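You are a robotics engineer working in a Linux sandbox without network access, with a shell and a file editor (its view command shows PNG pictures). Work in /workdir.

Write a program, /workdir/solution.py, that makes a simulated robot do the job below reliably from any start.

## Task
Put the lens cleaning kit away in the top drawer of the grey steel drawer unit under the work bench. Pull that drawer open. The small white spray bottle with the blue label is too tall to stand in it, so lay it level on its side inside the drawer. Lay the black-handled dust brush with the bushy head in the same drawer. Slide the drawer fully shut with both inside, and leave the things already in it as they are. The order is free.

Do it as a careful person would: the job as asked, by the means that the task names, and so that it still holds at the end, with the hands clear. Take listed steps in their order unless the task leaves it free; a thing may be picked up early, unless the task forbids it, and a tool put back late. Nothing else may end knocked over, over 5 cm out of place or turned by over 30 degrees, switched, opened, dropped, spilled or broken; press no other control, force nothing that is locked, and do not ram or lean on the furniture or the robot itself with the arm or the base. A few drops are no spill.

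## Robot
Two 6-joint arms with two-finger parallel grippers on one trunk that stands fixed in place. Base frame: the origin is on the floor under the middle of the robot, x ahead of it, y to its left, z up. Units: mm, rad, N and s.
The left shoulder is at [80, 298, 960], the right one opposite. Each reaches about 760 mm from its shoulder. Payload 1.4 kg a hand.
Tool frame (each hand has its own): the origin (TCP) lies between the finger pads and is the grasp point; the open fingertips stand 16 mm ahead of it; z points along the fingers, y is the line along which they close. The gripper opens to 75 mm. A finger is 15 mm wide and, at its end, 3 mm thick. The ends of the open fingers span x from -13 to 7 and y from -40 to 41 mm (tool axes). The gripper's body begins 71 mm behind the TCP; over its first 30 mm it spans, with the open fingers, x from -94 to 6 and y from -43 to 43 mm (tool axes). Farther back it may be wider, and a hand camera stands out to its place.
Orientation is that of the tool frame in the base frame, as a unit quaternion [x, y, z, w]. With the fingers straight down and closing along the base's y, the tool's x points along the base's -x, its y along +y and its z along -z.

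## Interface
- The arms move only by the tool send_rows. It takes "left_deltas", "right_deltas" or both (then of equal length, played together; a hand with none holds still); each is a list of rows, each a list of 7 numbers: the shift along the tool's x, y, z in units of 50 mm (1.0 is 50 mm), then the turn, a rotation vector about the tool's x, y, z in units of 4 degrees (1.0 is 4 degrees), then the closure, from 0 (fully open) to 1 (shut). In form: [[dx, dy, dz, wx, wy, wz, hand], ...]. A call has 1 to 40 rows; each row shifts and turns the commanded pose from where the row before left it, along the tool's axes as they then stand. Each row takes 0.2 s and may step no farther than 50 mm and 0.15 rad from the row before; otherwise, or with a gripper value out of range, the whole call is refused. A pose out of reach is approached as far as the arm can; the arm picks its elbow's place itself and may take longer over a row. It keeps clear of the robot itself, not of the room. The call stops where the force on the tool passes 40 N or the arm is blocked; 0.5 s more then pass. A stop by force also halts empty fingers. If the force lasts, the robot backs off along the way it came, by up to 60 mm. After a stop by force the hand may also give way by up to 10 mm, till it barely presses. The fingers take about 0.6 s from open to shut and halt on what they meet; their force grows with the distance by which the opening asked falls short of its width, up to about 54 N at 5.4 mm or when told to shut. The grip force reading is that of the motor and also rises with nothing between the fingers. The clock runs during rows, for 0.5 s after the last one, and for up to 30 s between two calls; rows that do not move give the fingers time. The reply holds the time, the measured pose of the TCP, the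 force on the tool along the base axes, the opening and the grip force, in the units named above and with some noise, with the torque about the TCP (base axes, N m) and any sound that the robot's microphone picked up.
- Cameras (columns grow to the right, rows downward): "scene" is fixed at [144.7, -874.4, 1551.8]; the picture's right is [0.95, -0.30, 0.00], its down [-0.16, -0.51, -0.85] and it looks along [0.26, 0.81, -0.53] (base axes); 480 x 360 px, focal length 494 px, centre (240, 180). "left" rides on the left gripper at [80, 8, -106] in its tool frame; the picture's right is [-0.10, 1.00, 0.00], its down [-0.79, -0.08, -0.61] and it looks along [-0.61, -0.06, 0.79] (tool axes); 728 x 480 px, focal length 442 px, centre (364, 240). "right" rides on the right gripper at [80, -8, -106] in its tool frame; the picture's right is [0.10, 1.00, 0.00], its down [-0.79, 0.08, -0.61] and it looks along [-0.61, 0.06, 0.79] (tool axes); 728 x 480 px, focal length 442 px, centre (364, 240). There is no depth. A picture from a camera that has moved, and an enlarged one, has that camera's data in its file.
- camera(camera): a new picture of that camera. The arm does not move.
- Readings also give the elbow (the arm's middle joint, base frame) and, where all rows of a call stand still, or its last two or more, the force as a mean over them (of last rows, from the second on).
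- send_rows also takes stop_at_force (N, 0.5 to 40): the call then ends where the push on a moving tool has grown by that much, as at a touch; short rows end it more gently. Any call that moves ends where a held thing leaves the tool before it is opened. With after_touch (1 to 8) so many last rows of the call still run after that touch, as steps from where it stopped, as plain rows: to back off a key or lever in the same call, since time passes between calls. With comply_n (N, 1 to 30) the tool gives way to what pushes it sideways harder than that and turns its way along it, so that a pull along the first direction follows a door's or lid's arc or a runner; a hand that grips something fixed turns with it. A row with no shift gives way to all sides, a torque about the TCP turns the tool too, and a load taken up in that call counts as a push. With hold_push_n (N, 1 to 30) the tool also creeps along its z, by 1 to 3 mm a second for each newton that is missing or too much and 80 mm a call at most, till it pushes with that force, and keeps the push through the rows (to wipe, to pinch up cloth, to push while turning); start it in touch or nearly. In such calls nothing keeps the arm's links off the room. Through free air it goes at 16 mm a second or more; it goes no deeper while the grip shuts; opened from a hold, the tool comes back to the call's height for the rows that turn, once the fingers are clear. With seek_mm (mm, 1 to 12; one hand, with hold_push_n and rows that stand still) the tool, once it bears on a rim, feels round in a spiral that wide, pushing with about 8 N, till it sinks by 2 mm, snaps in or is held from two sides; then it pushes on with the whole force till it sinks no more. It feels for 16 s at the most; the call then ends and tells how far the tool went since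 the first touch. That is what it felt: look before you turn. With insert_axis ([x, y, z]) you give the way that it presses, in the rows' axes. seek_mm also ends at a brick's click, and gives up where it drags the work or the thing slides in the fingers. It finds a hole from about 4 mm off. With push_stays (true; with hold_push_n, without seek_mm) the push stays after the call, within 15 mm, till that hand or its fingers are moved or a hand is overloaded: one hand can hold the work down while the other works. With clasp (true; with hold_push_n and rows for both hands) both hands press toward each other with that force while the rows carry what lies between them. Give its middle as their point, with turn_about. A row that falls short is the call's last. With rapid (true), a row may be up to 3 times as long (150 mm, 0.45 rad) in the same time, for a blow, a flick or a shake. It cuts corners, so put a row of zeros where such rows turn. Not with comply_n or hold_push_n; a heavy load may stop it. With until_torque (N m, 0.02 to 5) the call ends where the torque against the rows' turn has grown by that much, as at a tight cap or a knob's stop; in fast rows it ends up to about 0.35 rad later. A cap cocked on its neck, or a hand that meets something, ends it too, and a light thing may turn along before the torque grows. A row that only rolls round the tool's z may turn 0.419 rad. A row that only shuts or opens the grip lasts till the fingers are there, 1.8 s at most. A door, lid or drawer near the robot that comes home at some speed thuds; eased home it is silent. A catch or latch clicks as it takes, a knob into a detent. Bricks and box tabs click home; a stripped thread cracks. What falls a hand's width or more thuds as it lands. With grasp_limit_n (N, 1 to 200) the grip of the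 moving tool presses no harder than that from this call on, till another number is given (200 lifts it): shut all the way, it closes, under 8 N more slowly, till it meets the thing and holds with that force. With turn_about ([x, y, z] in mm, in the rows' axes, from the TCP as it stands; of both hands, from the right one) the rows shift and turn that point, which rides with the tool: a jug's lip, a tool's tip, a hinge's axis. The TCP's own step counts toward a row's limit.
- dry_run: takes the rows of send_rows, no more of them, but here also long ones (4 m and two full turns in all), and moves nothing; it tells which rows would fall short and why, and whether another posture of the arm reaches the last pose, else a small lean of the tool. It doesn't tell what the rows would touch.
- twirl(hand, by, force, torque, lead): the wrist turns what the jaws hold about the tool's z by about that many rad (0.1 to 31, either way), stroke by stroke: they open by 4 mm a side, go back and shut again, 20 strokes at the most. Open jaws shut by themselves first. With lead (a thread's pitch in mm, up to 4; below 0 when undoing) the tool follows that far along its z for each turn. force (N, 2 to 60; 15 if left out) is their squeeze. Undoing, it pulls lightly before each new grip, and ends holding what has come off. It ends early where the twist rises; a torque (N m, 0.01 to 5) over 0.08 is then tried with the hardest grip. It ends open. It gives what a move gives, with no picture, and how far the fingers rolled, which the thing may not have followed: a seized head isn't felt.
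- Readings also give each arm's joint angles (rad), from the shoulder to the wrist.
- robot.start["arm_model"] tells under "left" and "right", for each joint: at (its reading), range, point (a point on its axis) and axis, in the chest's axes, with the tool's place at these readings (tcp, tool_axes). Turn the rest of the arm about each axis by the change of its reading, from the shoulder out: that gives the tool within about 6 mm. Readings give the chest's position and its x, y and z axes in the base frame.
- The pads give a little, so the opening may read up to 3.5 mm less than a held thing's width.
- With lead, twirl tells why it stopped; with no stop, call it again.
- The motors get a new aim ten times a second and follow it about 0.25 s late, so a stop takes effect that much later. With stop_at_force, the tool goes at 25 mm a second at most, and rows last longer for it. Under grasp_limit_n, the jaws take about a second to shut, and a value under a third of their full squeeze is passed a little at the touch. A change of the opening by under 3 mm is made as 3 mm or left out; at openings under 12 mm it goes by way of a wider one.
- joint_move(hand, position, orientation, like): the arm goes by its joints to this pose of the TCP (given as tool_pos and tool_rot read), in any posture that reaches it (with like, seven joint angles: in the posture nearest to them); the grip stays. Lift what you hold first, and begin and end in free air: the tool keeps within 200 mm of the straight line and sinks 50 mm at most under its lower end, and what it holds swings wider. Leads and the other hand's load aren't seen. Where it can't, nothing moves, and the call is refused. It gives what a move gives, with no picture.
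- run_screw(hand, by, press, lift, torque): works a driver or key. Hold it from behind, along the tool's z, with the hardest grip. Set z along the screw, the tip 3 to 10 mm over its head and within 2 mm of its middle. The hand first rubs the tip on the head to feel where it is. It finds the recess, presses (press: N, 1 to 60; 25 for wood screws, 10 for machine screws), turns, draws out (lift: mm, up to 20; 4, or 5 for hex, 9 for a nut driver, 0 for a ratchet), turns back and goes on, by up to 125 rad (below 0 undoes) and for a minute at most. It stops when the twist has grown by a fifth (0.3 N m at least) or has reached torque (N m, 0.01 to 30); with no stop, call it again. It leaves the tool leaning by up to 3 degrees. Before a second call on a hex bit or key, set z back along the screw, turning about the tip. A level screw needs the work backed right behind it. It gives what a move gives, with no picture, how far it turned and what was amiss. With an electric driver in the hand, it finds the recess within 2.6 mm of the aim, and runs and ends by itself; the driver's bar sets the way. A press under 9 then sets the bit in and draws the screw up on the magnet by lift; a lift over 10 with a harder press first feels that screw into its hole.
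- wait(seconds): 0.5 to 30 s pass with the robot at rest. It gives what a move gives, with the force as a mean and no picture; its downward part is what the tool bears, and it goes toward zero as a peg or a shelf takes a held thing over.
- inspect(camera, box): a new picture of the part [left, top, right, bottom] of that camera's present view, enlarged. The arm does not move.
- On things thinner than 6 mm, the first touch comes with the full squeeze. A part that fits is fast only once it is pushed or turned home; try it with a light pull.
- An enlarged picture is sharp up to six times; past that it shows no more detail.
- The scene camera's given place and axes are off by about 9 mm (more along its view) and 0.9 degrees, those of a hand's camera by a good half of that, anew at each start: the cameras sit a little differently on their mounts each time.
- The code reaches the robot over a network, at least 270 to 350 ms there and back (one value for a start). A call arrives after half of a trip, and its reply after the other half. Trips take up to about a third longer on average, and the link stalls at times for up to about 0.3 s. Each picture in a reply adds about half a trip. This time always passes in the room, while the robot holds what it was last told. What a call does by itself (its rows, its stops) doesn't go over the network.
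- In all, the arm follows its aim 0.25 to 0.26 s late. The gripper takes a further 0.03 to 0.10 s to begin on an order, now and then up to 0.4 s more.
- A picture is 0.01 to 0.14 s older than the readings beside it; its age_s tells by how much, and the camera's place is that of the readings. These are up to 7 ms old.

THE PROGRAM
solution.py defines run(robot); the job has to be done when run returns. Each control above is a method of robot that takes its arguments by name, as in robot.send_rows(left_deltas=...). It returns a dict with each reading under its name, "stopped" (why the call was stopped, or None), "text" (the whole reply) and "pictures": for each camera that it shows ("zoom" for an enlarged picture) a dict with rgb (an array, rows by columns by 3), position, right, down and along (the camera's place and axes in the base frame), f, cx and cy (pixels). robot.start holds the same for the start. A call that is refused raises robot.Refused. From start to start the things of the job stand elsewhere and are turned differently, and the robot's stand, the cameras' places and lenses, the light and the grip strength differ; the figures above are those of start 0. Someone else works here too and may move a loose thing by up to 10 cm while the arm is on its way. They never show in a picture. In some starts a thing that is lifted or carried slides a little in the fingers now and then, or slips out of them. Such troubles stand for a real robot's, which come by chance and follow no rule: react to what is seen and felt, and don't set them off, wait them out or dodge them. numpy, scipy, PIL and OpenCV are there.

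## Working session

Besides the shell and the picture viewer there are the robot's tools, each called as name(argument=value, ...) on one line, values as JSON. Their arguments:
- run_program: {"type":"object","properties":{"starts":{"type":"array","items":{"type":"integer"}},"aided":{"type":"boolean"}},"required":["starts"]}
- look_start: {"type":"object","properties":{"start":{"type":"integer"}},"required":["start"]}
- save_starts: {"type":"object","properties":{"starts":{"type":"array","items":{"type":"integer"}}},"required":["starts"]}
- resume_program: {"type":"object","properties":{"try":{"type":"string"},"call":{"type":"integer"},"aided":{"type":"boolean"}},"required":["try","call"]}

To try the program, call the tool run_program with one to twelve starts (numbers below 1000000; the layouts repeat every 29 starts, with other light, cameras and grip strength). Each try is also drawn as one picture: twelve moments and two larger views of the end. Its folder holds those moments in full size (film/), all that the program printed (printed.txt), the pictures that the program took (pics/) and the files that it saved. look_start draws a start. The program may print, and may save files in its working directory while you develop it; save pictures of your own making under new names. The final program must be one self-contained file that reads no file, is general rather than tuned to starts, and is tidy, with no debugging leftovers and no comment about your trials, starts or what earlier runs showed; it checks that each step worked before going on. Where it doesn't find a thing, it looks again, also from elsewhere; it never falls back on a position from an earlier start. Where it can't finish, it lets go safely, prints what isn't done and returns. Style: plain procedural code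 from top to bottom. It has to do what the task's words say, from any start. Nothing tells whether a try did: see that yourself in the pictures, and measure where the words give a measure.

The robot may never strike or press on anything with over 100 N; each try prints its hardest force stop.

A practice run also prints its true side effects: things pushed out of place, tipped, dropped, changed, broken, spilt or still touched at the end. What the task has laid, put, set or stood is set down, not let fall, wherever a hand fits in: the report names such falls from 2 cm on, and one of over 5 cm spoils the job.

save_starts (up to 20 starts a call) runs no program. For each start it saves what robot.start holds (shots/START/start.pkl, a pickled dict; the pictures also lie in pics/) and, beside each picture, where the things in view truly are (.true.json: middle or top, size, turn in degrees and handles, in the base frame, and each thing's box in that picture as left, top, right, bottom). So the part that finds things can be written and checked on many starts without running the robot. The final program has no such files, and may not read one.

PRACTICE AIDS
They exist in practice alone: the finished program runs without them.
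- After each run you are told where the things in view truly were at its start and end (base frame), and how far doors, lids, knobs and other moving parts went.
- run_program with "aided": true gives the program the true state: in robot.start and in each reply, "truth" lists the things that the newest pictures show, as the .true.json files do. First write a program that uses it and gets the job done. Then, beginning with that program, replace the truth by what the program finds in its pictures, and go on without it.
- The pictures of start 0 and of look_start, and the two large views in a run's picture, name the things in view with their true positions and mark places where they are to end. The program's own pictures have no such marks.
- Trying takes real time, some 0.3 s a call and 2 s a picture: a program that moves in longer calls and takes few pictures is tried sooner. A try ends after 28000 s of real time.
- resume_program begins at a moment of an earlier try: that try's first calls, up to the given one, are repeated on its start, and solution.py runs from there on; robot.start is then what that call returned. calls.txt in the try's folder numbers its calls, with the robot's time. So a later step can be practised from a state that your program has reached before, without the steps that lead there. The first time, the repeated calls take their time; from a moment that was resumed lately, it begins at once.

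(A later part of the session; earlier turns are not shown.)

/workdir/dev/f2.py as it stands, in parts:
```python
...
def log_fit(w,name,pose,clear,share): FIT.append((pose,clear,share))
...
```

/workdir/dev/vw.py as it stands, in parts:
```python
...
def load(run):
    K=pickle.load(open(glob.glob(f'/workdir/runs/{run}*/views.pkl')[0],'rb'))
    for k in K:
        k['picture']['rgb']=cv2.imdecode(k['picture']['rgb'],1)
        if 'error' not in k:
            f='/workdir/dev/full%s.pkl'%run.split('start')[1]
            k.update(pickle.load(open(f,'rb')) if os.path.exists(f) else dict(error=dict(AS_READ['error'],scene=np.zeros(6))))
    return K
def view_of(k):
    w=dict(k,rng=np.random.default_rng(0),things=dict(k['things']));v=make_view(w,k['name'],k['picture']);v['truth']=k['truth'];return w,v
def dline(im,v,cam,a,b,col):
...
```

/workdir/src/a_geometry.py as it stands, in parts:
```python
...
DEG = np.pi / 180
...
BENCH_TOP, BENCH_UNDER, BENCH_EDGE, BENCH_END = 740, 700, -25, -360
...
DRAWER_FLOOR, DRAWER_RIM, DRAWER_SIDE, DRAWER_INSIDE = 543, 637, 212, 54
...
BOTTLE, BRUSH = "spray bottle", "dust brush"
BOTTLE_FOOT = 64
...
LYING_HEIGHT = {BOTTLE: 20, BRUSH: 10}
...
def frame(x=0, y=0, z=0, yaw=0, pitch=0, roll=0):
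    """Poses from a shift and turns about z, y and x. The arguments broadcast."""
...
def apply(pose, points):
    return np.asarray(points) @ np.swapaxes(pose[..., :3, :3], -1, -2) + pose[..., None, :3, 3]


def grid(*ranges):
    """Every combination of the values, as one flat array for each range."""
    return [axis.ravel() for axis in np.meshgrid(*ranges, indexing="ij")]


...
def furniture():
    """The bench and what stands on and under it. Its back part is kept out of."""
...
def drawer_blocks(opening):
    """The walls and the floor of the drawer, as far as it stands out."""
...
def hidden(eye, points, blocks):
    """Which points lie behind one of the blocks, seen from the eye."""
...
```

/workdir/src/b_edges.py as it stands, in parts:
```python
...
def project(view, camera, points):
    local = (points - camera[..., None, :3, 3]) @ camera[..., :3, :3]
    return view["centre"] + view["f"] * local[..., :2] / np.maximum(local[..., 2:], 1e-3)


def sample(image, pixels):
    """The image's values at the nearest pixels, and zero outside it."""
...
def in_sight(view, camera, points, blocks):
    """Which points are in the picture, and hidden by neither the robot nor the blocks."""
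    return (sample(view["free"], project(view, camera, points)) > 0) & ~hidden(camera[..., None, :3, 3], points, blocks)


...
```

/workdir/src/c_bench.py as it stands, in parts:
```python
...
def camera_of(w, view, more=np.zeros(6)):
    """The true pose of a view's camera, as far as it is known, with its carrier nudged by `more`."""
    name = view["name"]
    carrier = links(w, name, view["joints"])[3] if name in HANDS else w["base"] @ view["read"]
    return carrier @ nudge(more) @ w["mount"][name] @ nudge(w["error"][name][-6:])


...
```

View /workdir/dev/a.png

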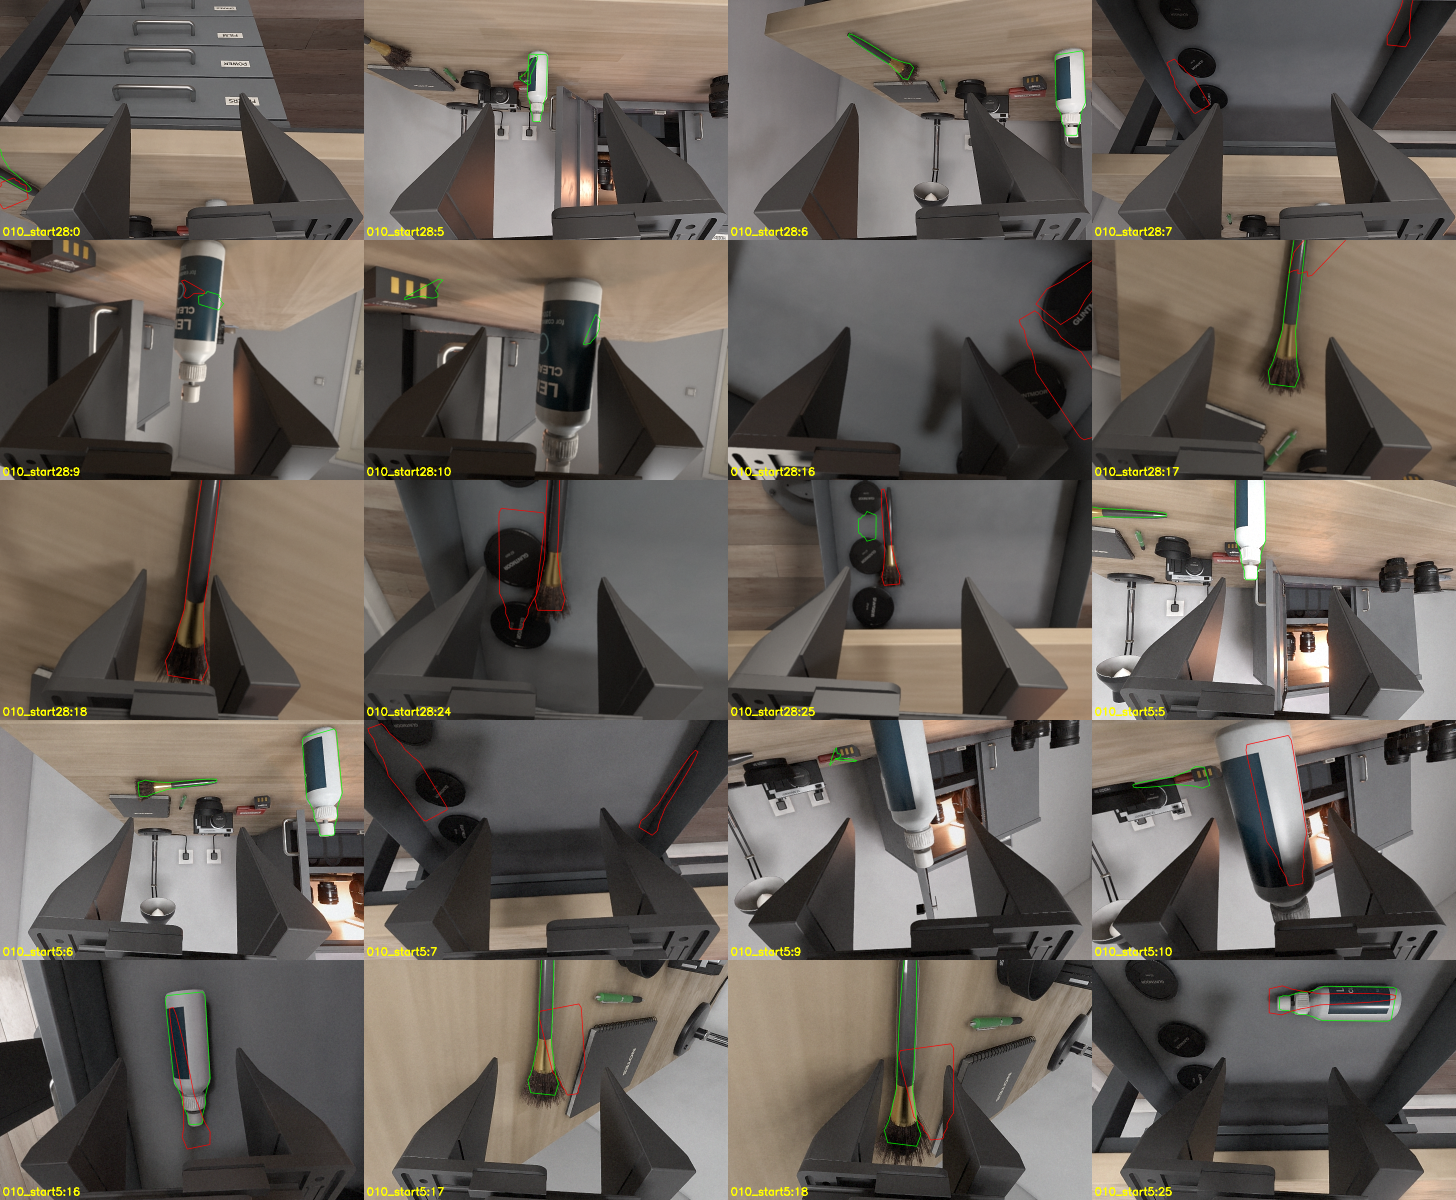

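```bash
cd /workdir && cat > src/c_things.py <<'EOF'


# ---------------------------------------------------------------- finding the things

# A paint shows by either of two weightings of how much lighter and how much warmer it is than something else.
WHITE, LABEL, BLACK, GOLD, BROWN = range(5)
PAINTS = np.array([[(3, -6), (3, -6)], [(3, -6), (0, -3)], [(-2.5, -4), (-2.5, -4)], [(0, 4), (0, 4)],
                   [(-2.5, 0), (-2, 4)]], np.float32)
# Rows of x, radius and paint along each thing; the first and the last row are its ends.
OUTLINES = {BOTTLE: [(-64, 18, WHITE), (-60, 19.8, WHITE), (-55, 20, WHITE)]
            + [(x, 20, LABEL) for x in (-46, -34, -22, -10, 2, 14)]
            + [(25, 20, WHITE), (34, 16.5, WHITE), (46, 13, WHITE), (54, 13, WHITE), (68, 8.5, WHITE),
               (75, 8.5, WHITE), (79, 7, WHITE)],
            BRUSH: [(-86, 2, BLACK), (-78, 3.5, BLACK), (-64, 4.6, BLACK), (-50, 5.3, BLACK), (-36, 5.7, BLACK),
                    (-22, 6, BLACK), (-8, 6.3, BLACK), (4, 6.3, BLACK), (13, 6.5, GOLD), (21, 7.8, GOLD),
                    (29, 9.3, GOLD), (37, 10.4, GOLD), (50, 13, BROWN), (62, 17, BROWN), (78, 14, BROWN)]}
MARKS = {BOTTLE: (30, WHITE), BRUSH: (29, GOLD)}
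SLOPES = {BOTTLE: 0, BRUSH: 0.075}


def unit(vectors):
    return vectors / (np.sqrt((vectors ** 2).sum(-1, keepdims=True)) + 1e-9)


def stands(pose):
    return pose[2, 0] > 0.7


def surfaces(w, step):
    """Points on the near part of the bench and on the floor of the open drawer."""
    bench = grid(np.arange(BENCH_EDGE + 5, 320, step), np.arange(BENCH_END + 5, 380, step), [BENCH_TOP])
    floor = grid(np.arange(DRAWER_INSIDE + 10 - w["opening"], 40, step), np.arange(-200, 201, step), [DRAWER_FLOOR])
    return np.r_[np.stack(bench, 1), np.stack(floor, 1)]


def solids(w):
    return furniture()[:2] + drawer_blocks(w["opening"])


def surface_tones(w, view):
    """How light and how warm the drawer's floor and the bench are in a view."""
    camera, spots = camera_of(w, view), surfaces(w, 10)
    spots = spots[in_sight(view, camera, spots, solids(w)) & (spots[:, 0] < 220)]
    tones = sample(view["tones"], project(view, camera, spots))
    parts = tones[spots[:, 2] < BENCH_TOP], tones[spots[:, 2] == BENCH_TOP]
    return np.array([np.median(part if len(part) > 20 else view["tones"][view["free"] > 0], axis=0) for part in parts])


def shows(paint, difference):
    return np.tanh((PAINTS[paint] * difference[..., None, :]).sum(-1).max(-1))


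def outline_match(view, camera, name, poses, width):
    """For each pose, how well each point of the thing's outline shows (NaN where out of sight), and the points' paints.

    A point shows where the picture differs that many mm inside and outside of it, and has its paint farther inside.
    """
    outline = np.array(OUTLINES[name], np.float32)
    x, radius, paint = np.concatenate([outline, outline[1:-1]]).T
    paint, side = paint.astype(int), np.r_[0, np.ones(len(outline) - 2), 0, -np.ones(len(outline) - 2)][:, None]
    local = (inv(camera) @ poses).astype(np.float32)
    centres = apply(local, np.c_[x, 0 * x, SLOPES[name] * x])
    sight, axis = unit(centres), local[:, None, :3, 0] * np.where(side, 1, np.sign(x)[:, None])
    facing = (axis * sight).sum(-1, keepdims=True)
    across = side * unit(np.cross(axis, sight))
    rim = centres + radius[:, None] * np.where(side, across, -np.sign(facing) * unit(sight - facing * axis))
    outward = np.where(side, across, unit(axis - facing * sight))
    pixels = [project(view, np.eye(4), rim + outward * step[:, None]).astype(np.float32)
              for step in (-0.5 * radius, -np.minimum(width, 0.8 * radius), width + 3.0 * (paint == BROWN))]
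    core, inside, outside = (cv2.remap(view["tones"], one, None, cv2.INTER_LINEAR) for one in pixels)
    surface = view["surfaces"][(poses[:, 2, 3] > BENCH_TOP).astype(int), None]
    border = np.maximum(shows(paint, inside - outside), 0.85 * np.tanh(abs(inside - outside) @ (3, 4)))
    match = (0.25 + 0.75 * border) * np.clip(0.25 + 0.85 * shows(paint, core - surface), 0, 1)
    seen = (sample(view["free"], pixels[1]) > 0) & (sample(view["free"], pixels[2]) > 0) & (abs(facing[..., 0]) < 0.94)
    return np.where(seen, match, np.nan), paint


def evidence(view, camera, name, poses, width):
    parts = np.array_split(poses, len(poses) // 5000 + 1)
    return np.concatenate([np.nansum(outline_match(view, camera, name, part, width)[0] - 0.35, axis=1) for part in parts])


def fit_thing(w, view, name, pose, spread):
    """Fit the thing's outline near a pose, within about that spread of its x, y, z, yaw and pitch.

    Gives the pose, how well the outline shows (0 to 1), and the share of it that is in sight.
    """
    camera = camera_of(w, view)
    finest = 2.2 * norm(pose[:3, 3] - camera[:3, 3]) / view["f"]
    tries = w["rng"].normal(size=(1500, 5))
    for width in np.geomspace(max(5, finest), finest, 9):
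        poses = pose @ frame(*(tries * spread).T)
        best = tries[np.argsort(0.1 * (tries ** 2).sum(1) - evidence(view, camera, name, poses, width))[:25]]
        scatter = w["rng"].multivariate_normal(np.zeros(5), np.cov(best.T) + 1e-4 * np.eye(5), 300)
        tries = np.concatenate([best, best[w["rng"].integers(25, size=300)] + 0.9 * scatter])
    pose = pose @ frame(*(best[:8].mean(0) * spread))
    (match,), paint = outline_match(view, camera, name, pose[None], 1.5 * finest)
    seen = ~np.isnan(match)
    by_paint = [match[seen & (paint == one)].sum() / max((seen & (paint == one)).sum(), 2) for one in set(paint)]
    return pose, (min(by_paint) + np.mean(by_paint)) / 2, seen.mean()


def resting_spread(pose, shift):
    return np.array((2, shift, shift, 0, 0) if stands(pose) else (shift, shift, 2, shift / 60, 0.01))


def find_thing(w, view, name):
    """The pose in which the thing shows in a view, on the bench or in the drawer, or None."""
    camera, (mark, paint) = camera_of(w, view), MARKS[name]
    small = cv2.resize(view["tones"], None, fx=0.25, fy=0.25, interpolation=cv2.INTER_AREA)
    around = cv2.resize(median_filter(small, (31, 31, 1)), view["light"].shape[::-1])
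    marked = (shows(paint, (view["tones"] - around) / 3) + 2) * view["free"]
    postures = [(frame(z=LYING_HEIGHT[name], yaw=np.arange(0, 360, 6) * DEG) @ frame(-mark), LYING_HEIGHT[name], 700)]
    if name == BOTTLE:
        postures.append((frame(z=BOTTLE_FOOT, pitch=-np.pi / 2)[None], BOTTLE_FOOT + mark, 99999))
    spots, poses = surfaces(w, 4), []
    for turned, height, count in postures:
        marks = spots + (0, 0, height)
        value = sample(marked, project(view, camera, marks)) * ~hidden(camera[:3, 3], marks, solids(w))
        value *= unit(camera[:3, 3] - spots)[:, 2] > (0.1 if height > 50 else 0.35)
        likely = np.argsort(-value)[:count]
        poses.append((frame(*spots[likely[value[likely] > 0]].T)[:, None] @ turned).reshape(-1, 4, 4))
    poses, fits = np.concatenate(poses), []
    if len(poses) == 0:
        return None
    score = evidence(view, camera, name, poses, 4)
    for _ in range(5):
        guess = poses[score.argmax()]
        fits.append(fit_thing(w, view, name, guess, resting_spread(guess, 4)))
        score[(norm(poses[:, :3, 3] - guess[:3, 3], axis=1) < 25) & (poses[:, :3, 0] @ guess[:3, 0] > 0.9)] = -np.inf
    pose, clear, share = max(fits, key=lambda fit: (fit[1] - 0.3) * fit[2])
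    log_fit(w, name, pose, clear, share)
    return pose if clear > 0.62 and share > 0.6 else None
EOF
cd dev; sed -i "s/v\['truth'\]=k\['truth'\];/v['truth']=k['truth'];v['surfaces']=surface_tones(w,v);/" vw.py; export OMP_NUM_THREADS=1; python3 v1.py 4 010_start28:0,5,6,7,9,10,16,17,18,24,25 010_start5:5,6,7,9,10,16,17,18,25
```

```text
010_start28:0 l w75 | -- 0.39 0.50 ly [-194.5   -8.2  -42.8] 1.8s | -- 0.30 0.71 ly [-68.5   4.5  -0.9] 1.4s
010_start28:5 l w75 | OK 0.99 1.00 st [13.1 -4.6  2.9] 1.6s | OK 0.77 0.93 ly [60.7  8.9 -2.6] 1.4s
010_start28:6 l w75 | OK 0.99 1.00 st [13.2 -4.5  4.1] 1.6s | OK 0.92 1.00 ly [14.3 -7.6 -4.5] 1.3s
010_start28:7 l w75 | -- 0.36 0.57 ly [-222.    22.8 -236.6] 1.6s | OK 0.64 0.96 ly [-252.2  379.9 -202.8] 1.4s
010_start28:9 r w75 | OK 0.78 1.00 st [ 44.3 187.6   2.4] 1.6s | OK 0.69 0.64 ly [185.  255.3  -5.2] 1.1s
010_start28:10 r w75 | -- 0.47 0.57 st [-5.  32.5  4.8] 1.2s | -- 0.40 0.71 ly [ 75.3 268.8  -1.9] 0.9s
010_start28:16 r w75 | -- 0.00 0.00 st [-276.6 -153.9 -194. ] 1.5s | -- 0.58 0.57 ly [-257.8  115.6 -202.4] 1.5s
010_start28:17 r w75 | -- 0.61 0.30 ly [  86.3 -337.1  -39.6] 1.5s | OK 0.82 0.89 ly [  6.3 -11.2  -7.9] 1.6s
010_start28:18 r w43 | -- 0.33 0.33 ly [-148.7 -303.6  -41.2] 1.7s | OK 0.73 0.89 ly [ 16.9 -11.8  -9.5] 1.5s
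010_start28:24 r w75 | -- 0.31 0.20 ly [-211.4  -51.6 -237.7] 1.5s | OK 0.74 1.00 ly [ 40.3 -17.1  -3.2] 1.4s
010_start28:25 r w75 | -- 0.39 0.60 ly [-219.1 -248.6  -41.6] 1.5s | OK 0.85 1.00 ly [ 4.   3.4 -4.8] 1.4s
010_start5:5 r w75 | OK 0.98 0.97 st [42.2 14.  -1.1] 1.7s | -- 0.54 0.82 ly [ 51.7 -21.5  -5.7] 1.4s
010_start5:6 r w75 | OK 0.96 1.00 st [30.  17.  -1.6] 1.8s | OK 0.90 1.00 ly [ 0.5 -4.2 -5. ] 1.6s
010_start5:7 l w75 | -- 0.30 0.63 ly [ -52.7   86.5 -237.7] 1.8s | -- 0.48 1.00 ly [-222.   332.6 -202.5] 1.7s
010_start5:9 l w75 | OK 0.93 0.83 st [1.2 1.8 4.1] 0.9s
010_start5:10 l w75 | -- 0.53 0.73 st [-4.9  0.1  6.3] 0.7s
010_start5:16 l w75 | OK 0.92 1.00 ly [ 0.5 -2.2 -0.1] 1.6s | -- 0.47 0.64 ly [-403.4  259.1 -203.6] 1.5s
010_start5:17 r w75 | OK 0.69 0.67 ly [ 409.8 -445.8  197.4] 1.5s | OK 0.85 0.89 ly [ 6.7 -7.8 -7.5] 1.5s
010_start5:18 r w44 | OK 0.63 0.93 ly [ 492.2 -263.1  197.3] 1.6s | OK 0.83 0.96 ly [ 10.1 -12.2  -7.2] 1.4s
010_start5:25 r w75 | OK 0.80 1.00 ly [ 2.1  2.1 -0.7] 1.5s | -- 0.52 1.00 ly [-304.6  -14.2 -199.4] 1.3s
```

```bash
cd /workdir/dev && python3 -c "
from vw import *
K=load('010_start5')
for i in (9,13,16,17):
  for t in K[i]['truth']:
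    if t['name'] in ('lens cleaner spray','dust brush','top drawer'): print(i,t)
print(K[16]['things'][BOTTLE], np.degrees(np.arctan2(K[16]['base'][1,0],K[16]['base'][0,0])))
print(K[16]['now']['text'])
print([t['name'] for t in K[7]['truth']])
"; cat ../runs/010_start28*/printed.txt | grep -v "   view" | tail -62 | cut -c1-170 | grep -E "moved|stop|heard" | head -20
```

```text
9 {'name': 'top drawer', 'centre': [469.0, 16.0, 560.0], 'handles': [[257.0, -2.0, 595.0]], 'moves': 'slides', 'axis': [-1.0, -0.09, 0.0], 'now': 299.2, 'shut_open': [0.0, 380.0]}
9 {'name': 'lens cleaner spray', 'centre': [550.0, 83.0, 801.0], 'size': [40.0, 40.0, 122.0], 'yaw': 58.0, 'tilt': 0, 'foot_top_z': [740.0, 862.0]}
9 {'name': 'dust brush', 'centre': [730.0, -103.0, 756.0], 'size': [173.0, 31.0, 31.0], 'yaw': -81.0, 'tilt': 0, 'foot_top_z': [740.0, 771.0]}
13 {'name': 'top drawer', 'centre': [469.0, 16.0, 560.0], 'handles': [[257.0, -2.0, 595.0]], 'moves': 'slides', 'axis': [-1.0, -0.09, 0.0], 'now': 299.2, 'shut_open': [0.0, 380.0]}
13 {'name': 'lens cleaner spray', 'centre': [397.0, 85.0, 690.0], 'size': [40.0, 40.0, 122.0], 'yaw': 18.0, 'tilt': 95, 'foot_top_z': [659.0, 721.0]}
13 {'name': 'dust brush', 'centre': [730.0, -103.0, 756.0], 'size': [173.0, 31.0, 31.0], 'yaw': -81.0, 'tilt': 0, 'foot_top_z': [740.0, 771.0]}
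16 {'name': 'top drawer', 'centre': [469.0, 16.0, 560.0], 'handles': [[257.0, -2.0, 595.0]], 'moves': 'slides', 'axis': [-1.0, -0.09, 0.0], 'now': 299.2, 'shut_open': [0.0, 380.0]}
16 {'name': 'lens cleaner spray', 'centre': [391.0, 89.0, 563.0], 'size': [40.0, 40.0, 122.0], 'yaw': 4.0, 'tilt': 90, 'foot_top_z': [536.0, 591.0]}
16 {'name': 'dust brush', 'centre': [730.0, -103.0, 756.0], 'size': [173.0, 31.0, 31.0], 'yaw': -81.0, 'tilt': 0, 'foot_top_z': [740.0, 771.0]}
17 {'name': 'top drawer', 'centre': [469.0, 16.0, 560.0], 'handles': [[257.0, -2.0, 595.0]], 'moves': 'slides', 'axis': [-1.0, -0.09, 0.0], 'now': 299.2, 'shut_open': [0.0, 380.0]}
17 {'name': 'lens cleaner spray', 'centre': [391.0, 89.0, 563.0], 'size': [40.0, 40.0, 122.0], 'yaw': 4.0, 'tilt': 90, 'foot_top_z': [536.0, 591.0]}
17 {'name': 'dust brush', 'centre': [730.0, -103.0, 756.0], 'size': [173.0, 31.0, 31.0], 'yaw': -81.0, 'tilt': 0, 'foot_top_z': [740.0, 771.0]}
[[  -0.     1.    -0.  -155.5]
 [  -1.    -0.     0.    70. ]
 [  -0.     0.     1.   563. ]
 [   0.     0.     0.     1. ]] -4.951068493243586
time_s: 185.2
left_tool_pos: [386.4, 81.3, 661.3]
left_tool_rot: [0.683, 0.712, 0.091, -0.137]
left_wrist_force: [2.9, -2.2, -2.9]
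left_mean force: [2.34, -2.21, -2.42]
left_wrist_torque: [-0.02, 0.0, 0.02]
left_grip_width: 74.9
left_gripper_force: 0.1
left_joint angles: [0.745, 1.332, 0.0, 1.1, 0.984, 1.758, -0.759]
left_elbow: [263.1, 113.0, 1022.0]
right_tool_pos: [299.9, -558.6, 1339.9]
right_tool_rot: [0.288, 0.657, -0.271, 0.642]
right_wrist_force: [1.0, 0.9, -1.8]
right_mean force: [1.26, 0.57, -1.83]
right_wrist_torque: [-0.02, -0.01, -0.06]
right_grip_width: 74.9
right_gripper_force: 0.1
right_joint angles: [-0.834, -0.319, 0.0, 1.335, 0.585, 1.55, 0.014]
right_elbow: [18.0, -252.9, 1211.1]
left joints allow a turn about the tool's z of: [1.222, -2.967]
chest position: [0.0, 0.1, 960.1]
chest axes: [[1.0, 0.0, 0.0], [0.0, 1.0, 0.0], [0.0, 0.0, 1.0]]
['top drawer', 'lens cleaner spray', 'drawers drawer4', 'dust brush', 'small spare cap', 'lens cleaner pump head', 'medium spare cap', 'large spare cap']
77s moved left [-2.4  5.5 -4.1] F [ 3.5  0.9 -8.7] w 9.6
78s moved left [-4.9  4.7 -3.9] F [ 3.7  0.7 -3.8] w 9.6
260s moved left [-0.5 -3.2  4.8] F [-17.7  -5.6  14.3] w 10.0 heard: thud
261s moved left [-0.4 -3.5  4.9] F [-21.2  -4.4  15.6] w 9.6
262s moved left [ 0.  -3.7  4.8] F [-24.1  -4.6  16.8] w 9.6
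263s moved left [-2.3 -3.6  6.1] F [ 4.5  3.8 -5.4] w 9.6 stops so far: 1, the hardest at 40 N stopped in row 1 (left hand): the force on the tool passed its limit at 40 
264s moved left [-0.9 -3.5  5.8] F [-13.4  -3.8  10. ] w 9.6 stops so far: 1, the hardest at 40 N
266s moved left [-0.7 -3.5  5.7] F [-16.7  -3.3  10.8] w 9.6 stops so far: 1, the hardest at 40 N
267s moved left [-0.7 -3.7  5.5] F [-21.6  -4.8  13.8] w 10.0 stops so far: 1, the hardest at 40 N
268s moved left [-0.1 -3.8  5.4] F [-23.7  -2.9  13. ] w 9.6 stops so far: 1, the hardest at 40 N
272s released left 0.1 F [ 2.1 -0.2 -4.7] w 40.0 stops so far: 1, the hardest at 40 N
```

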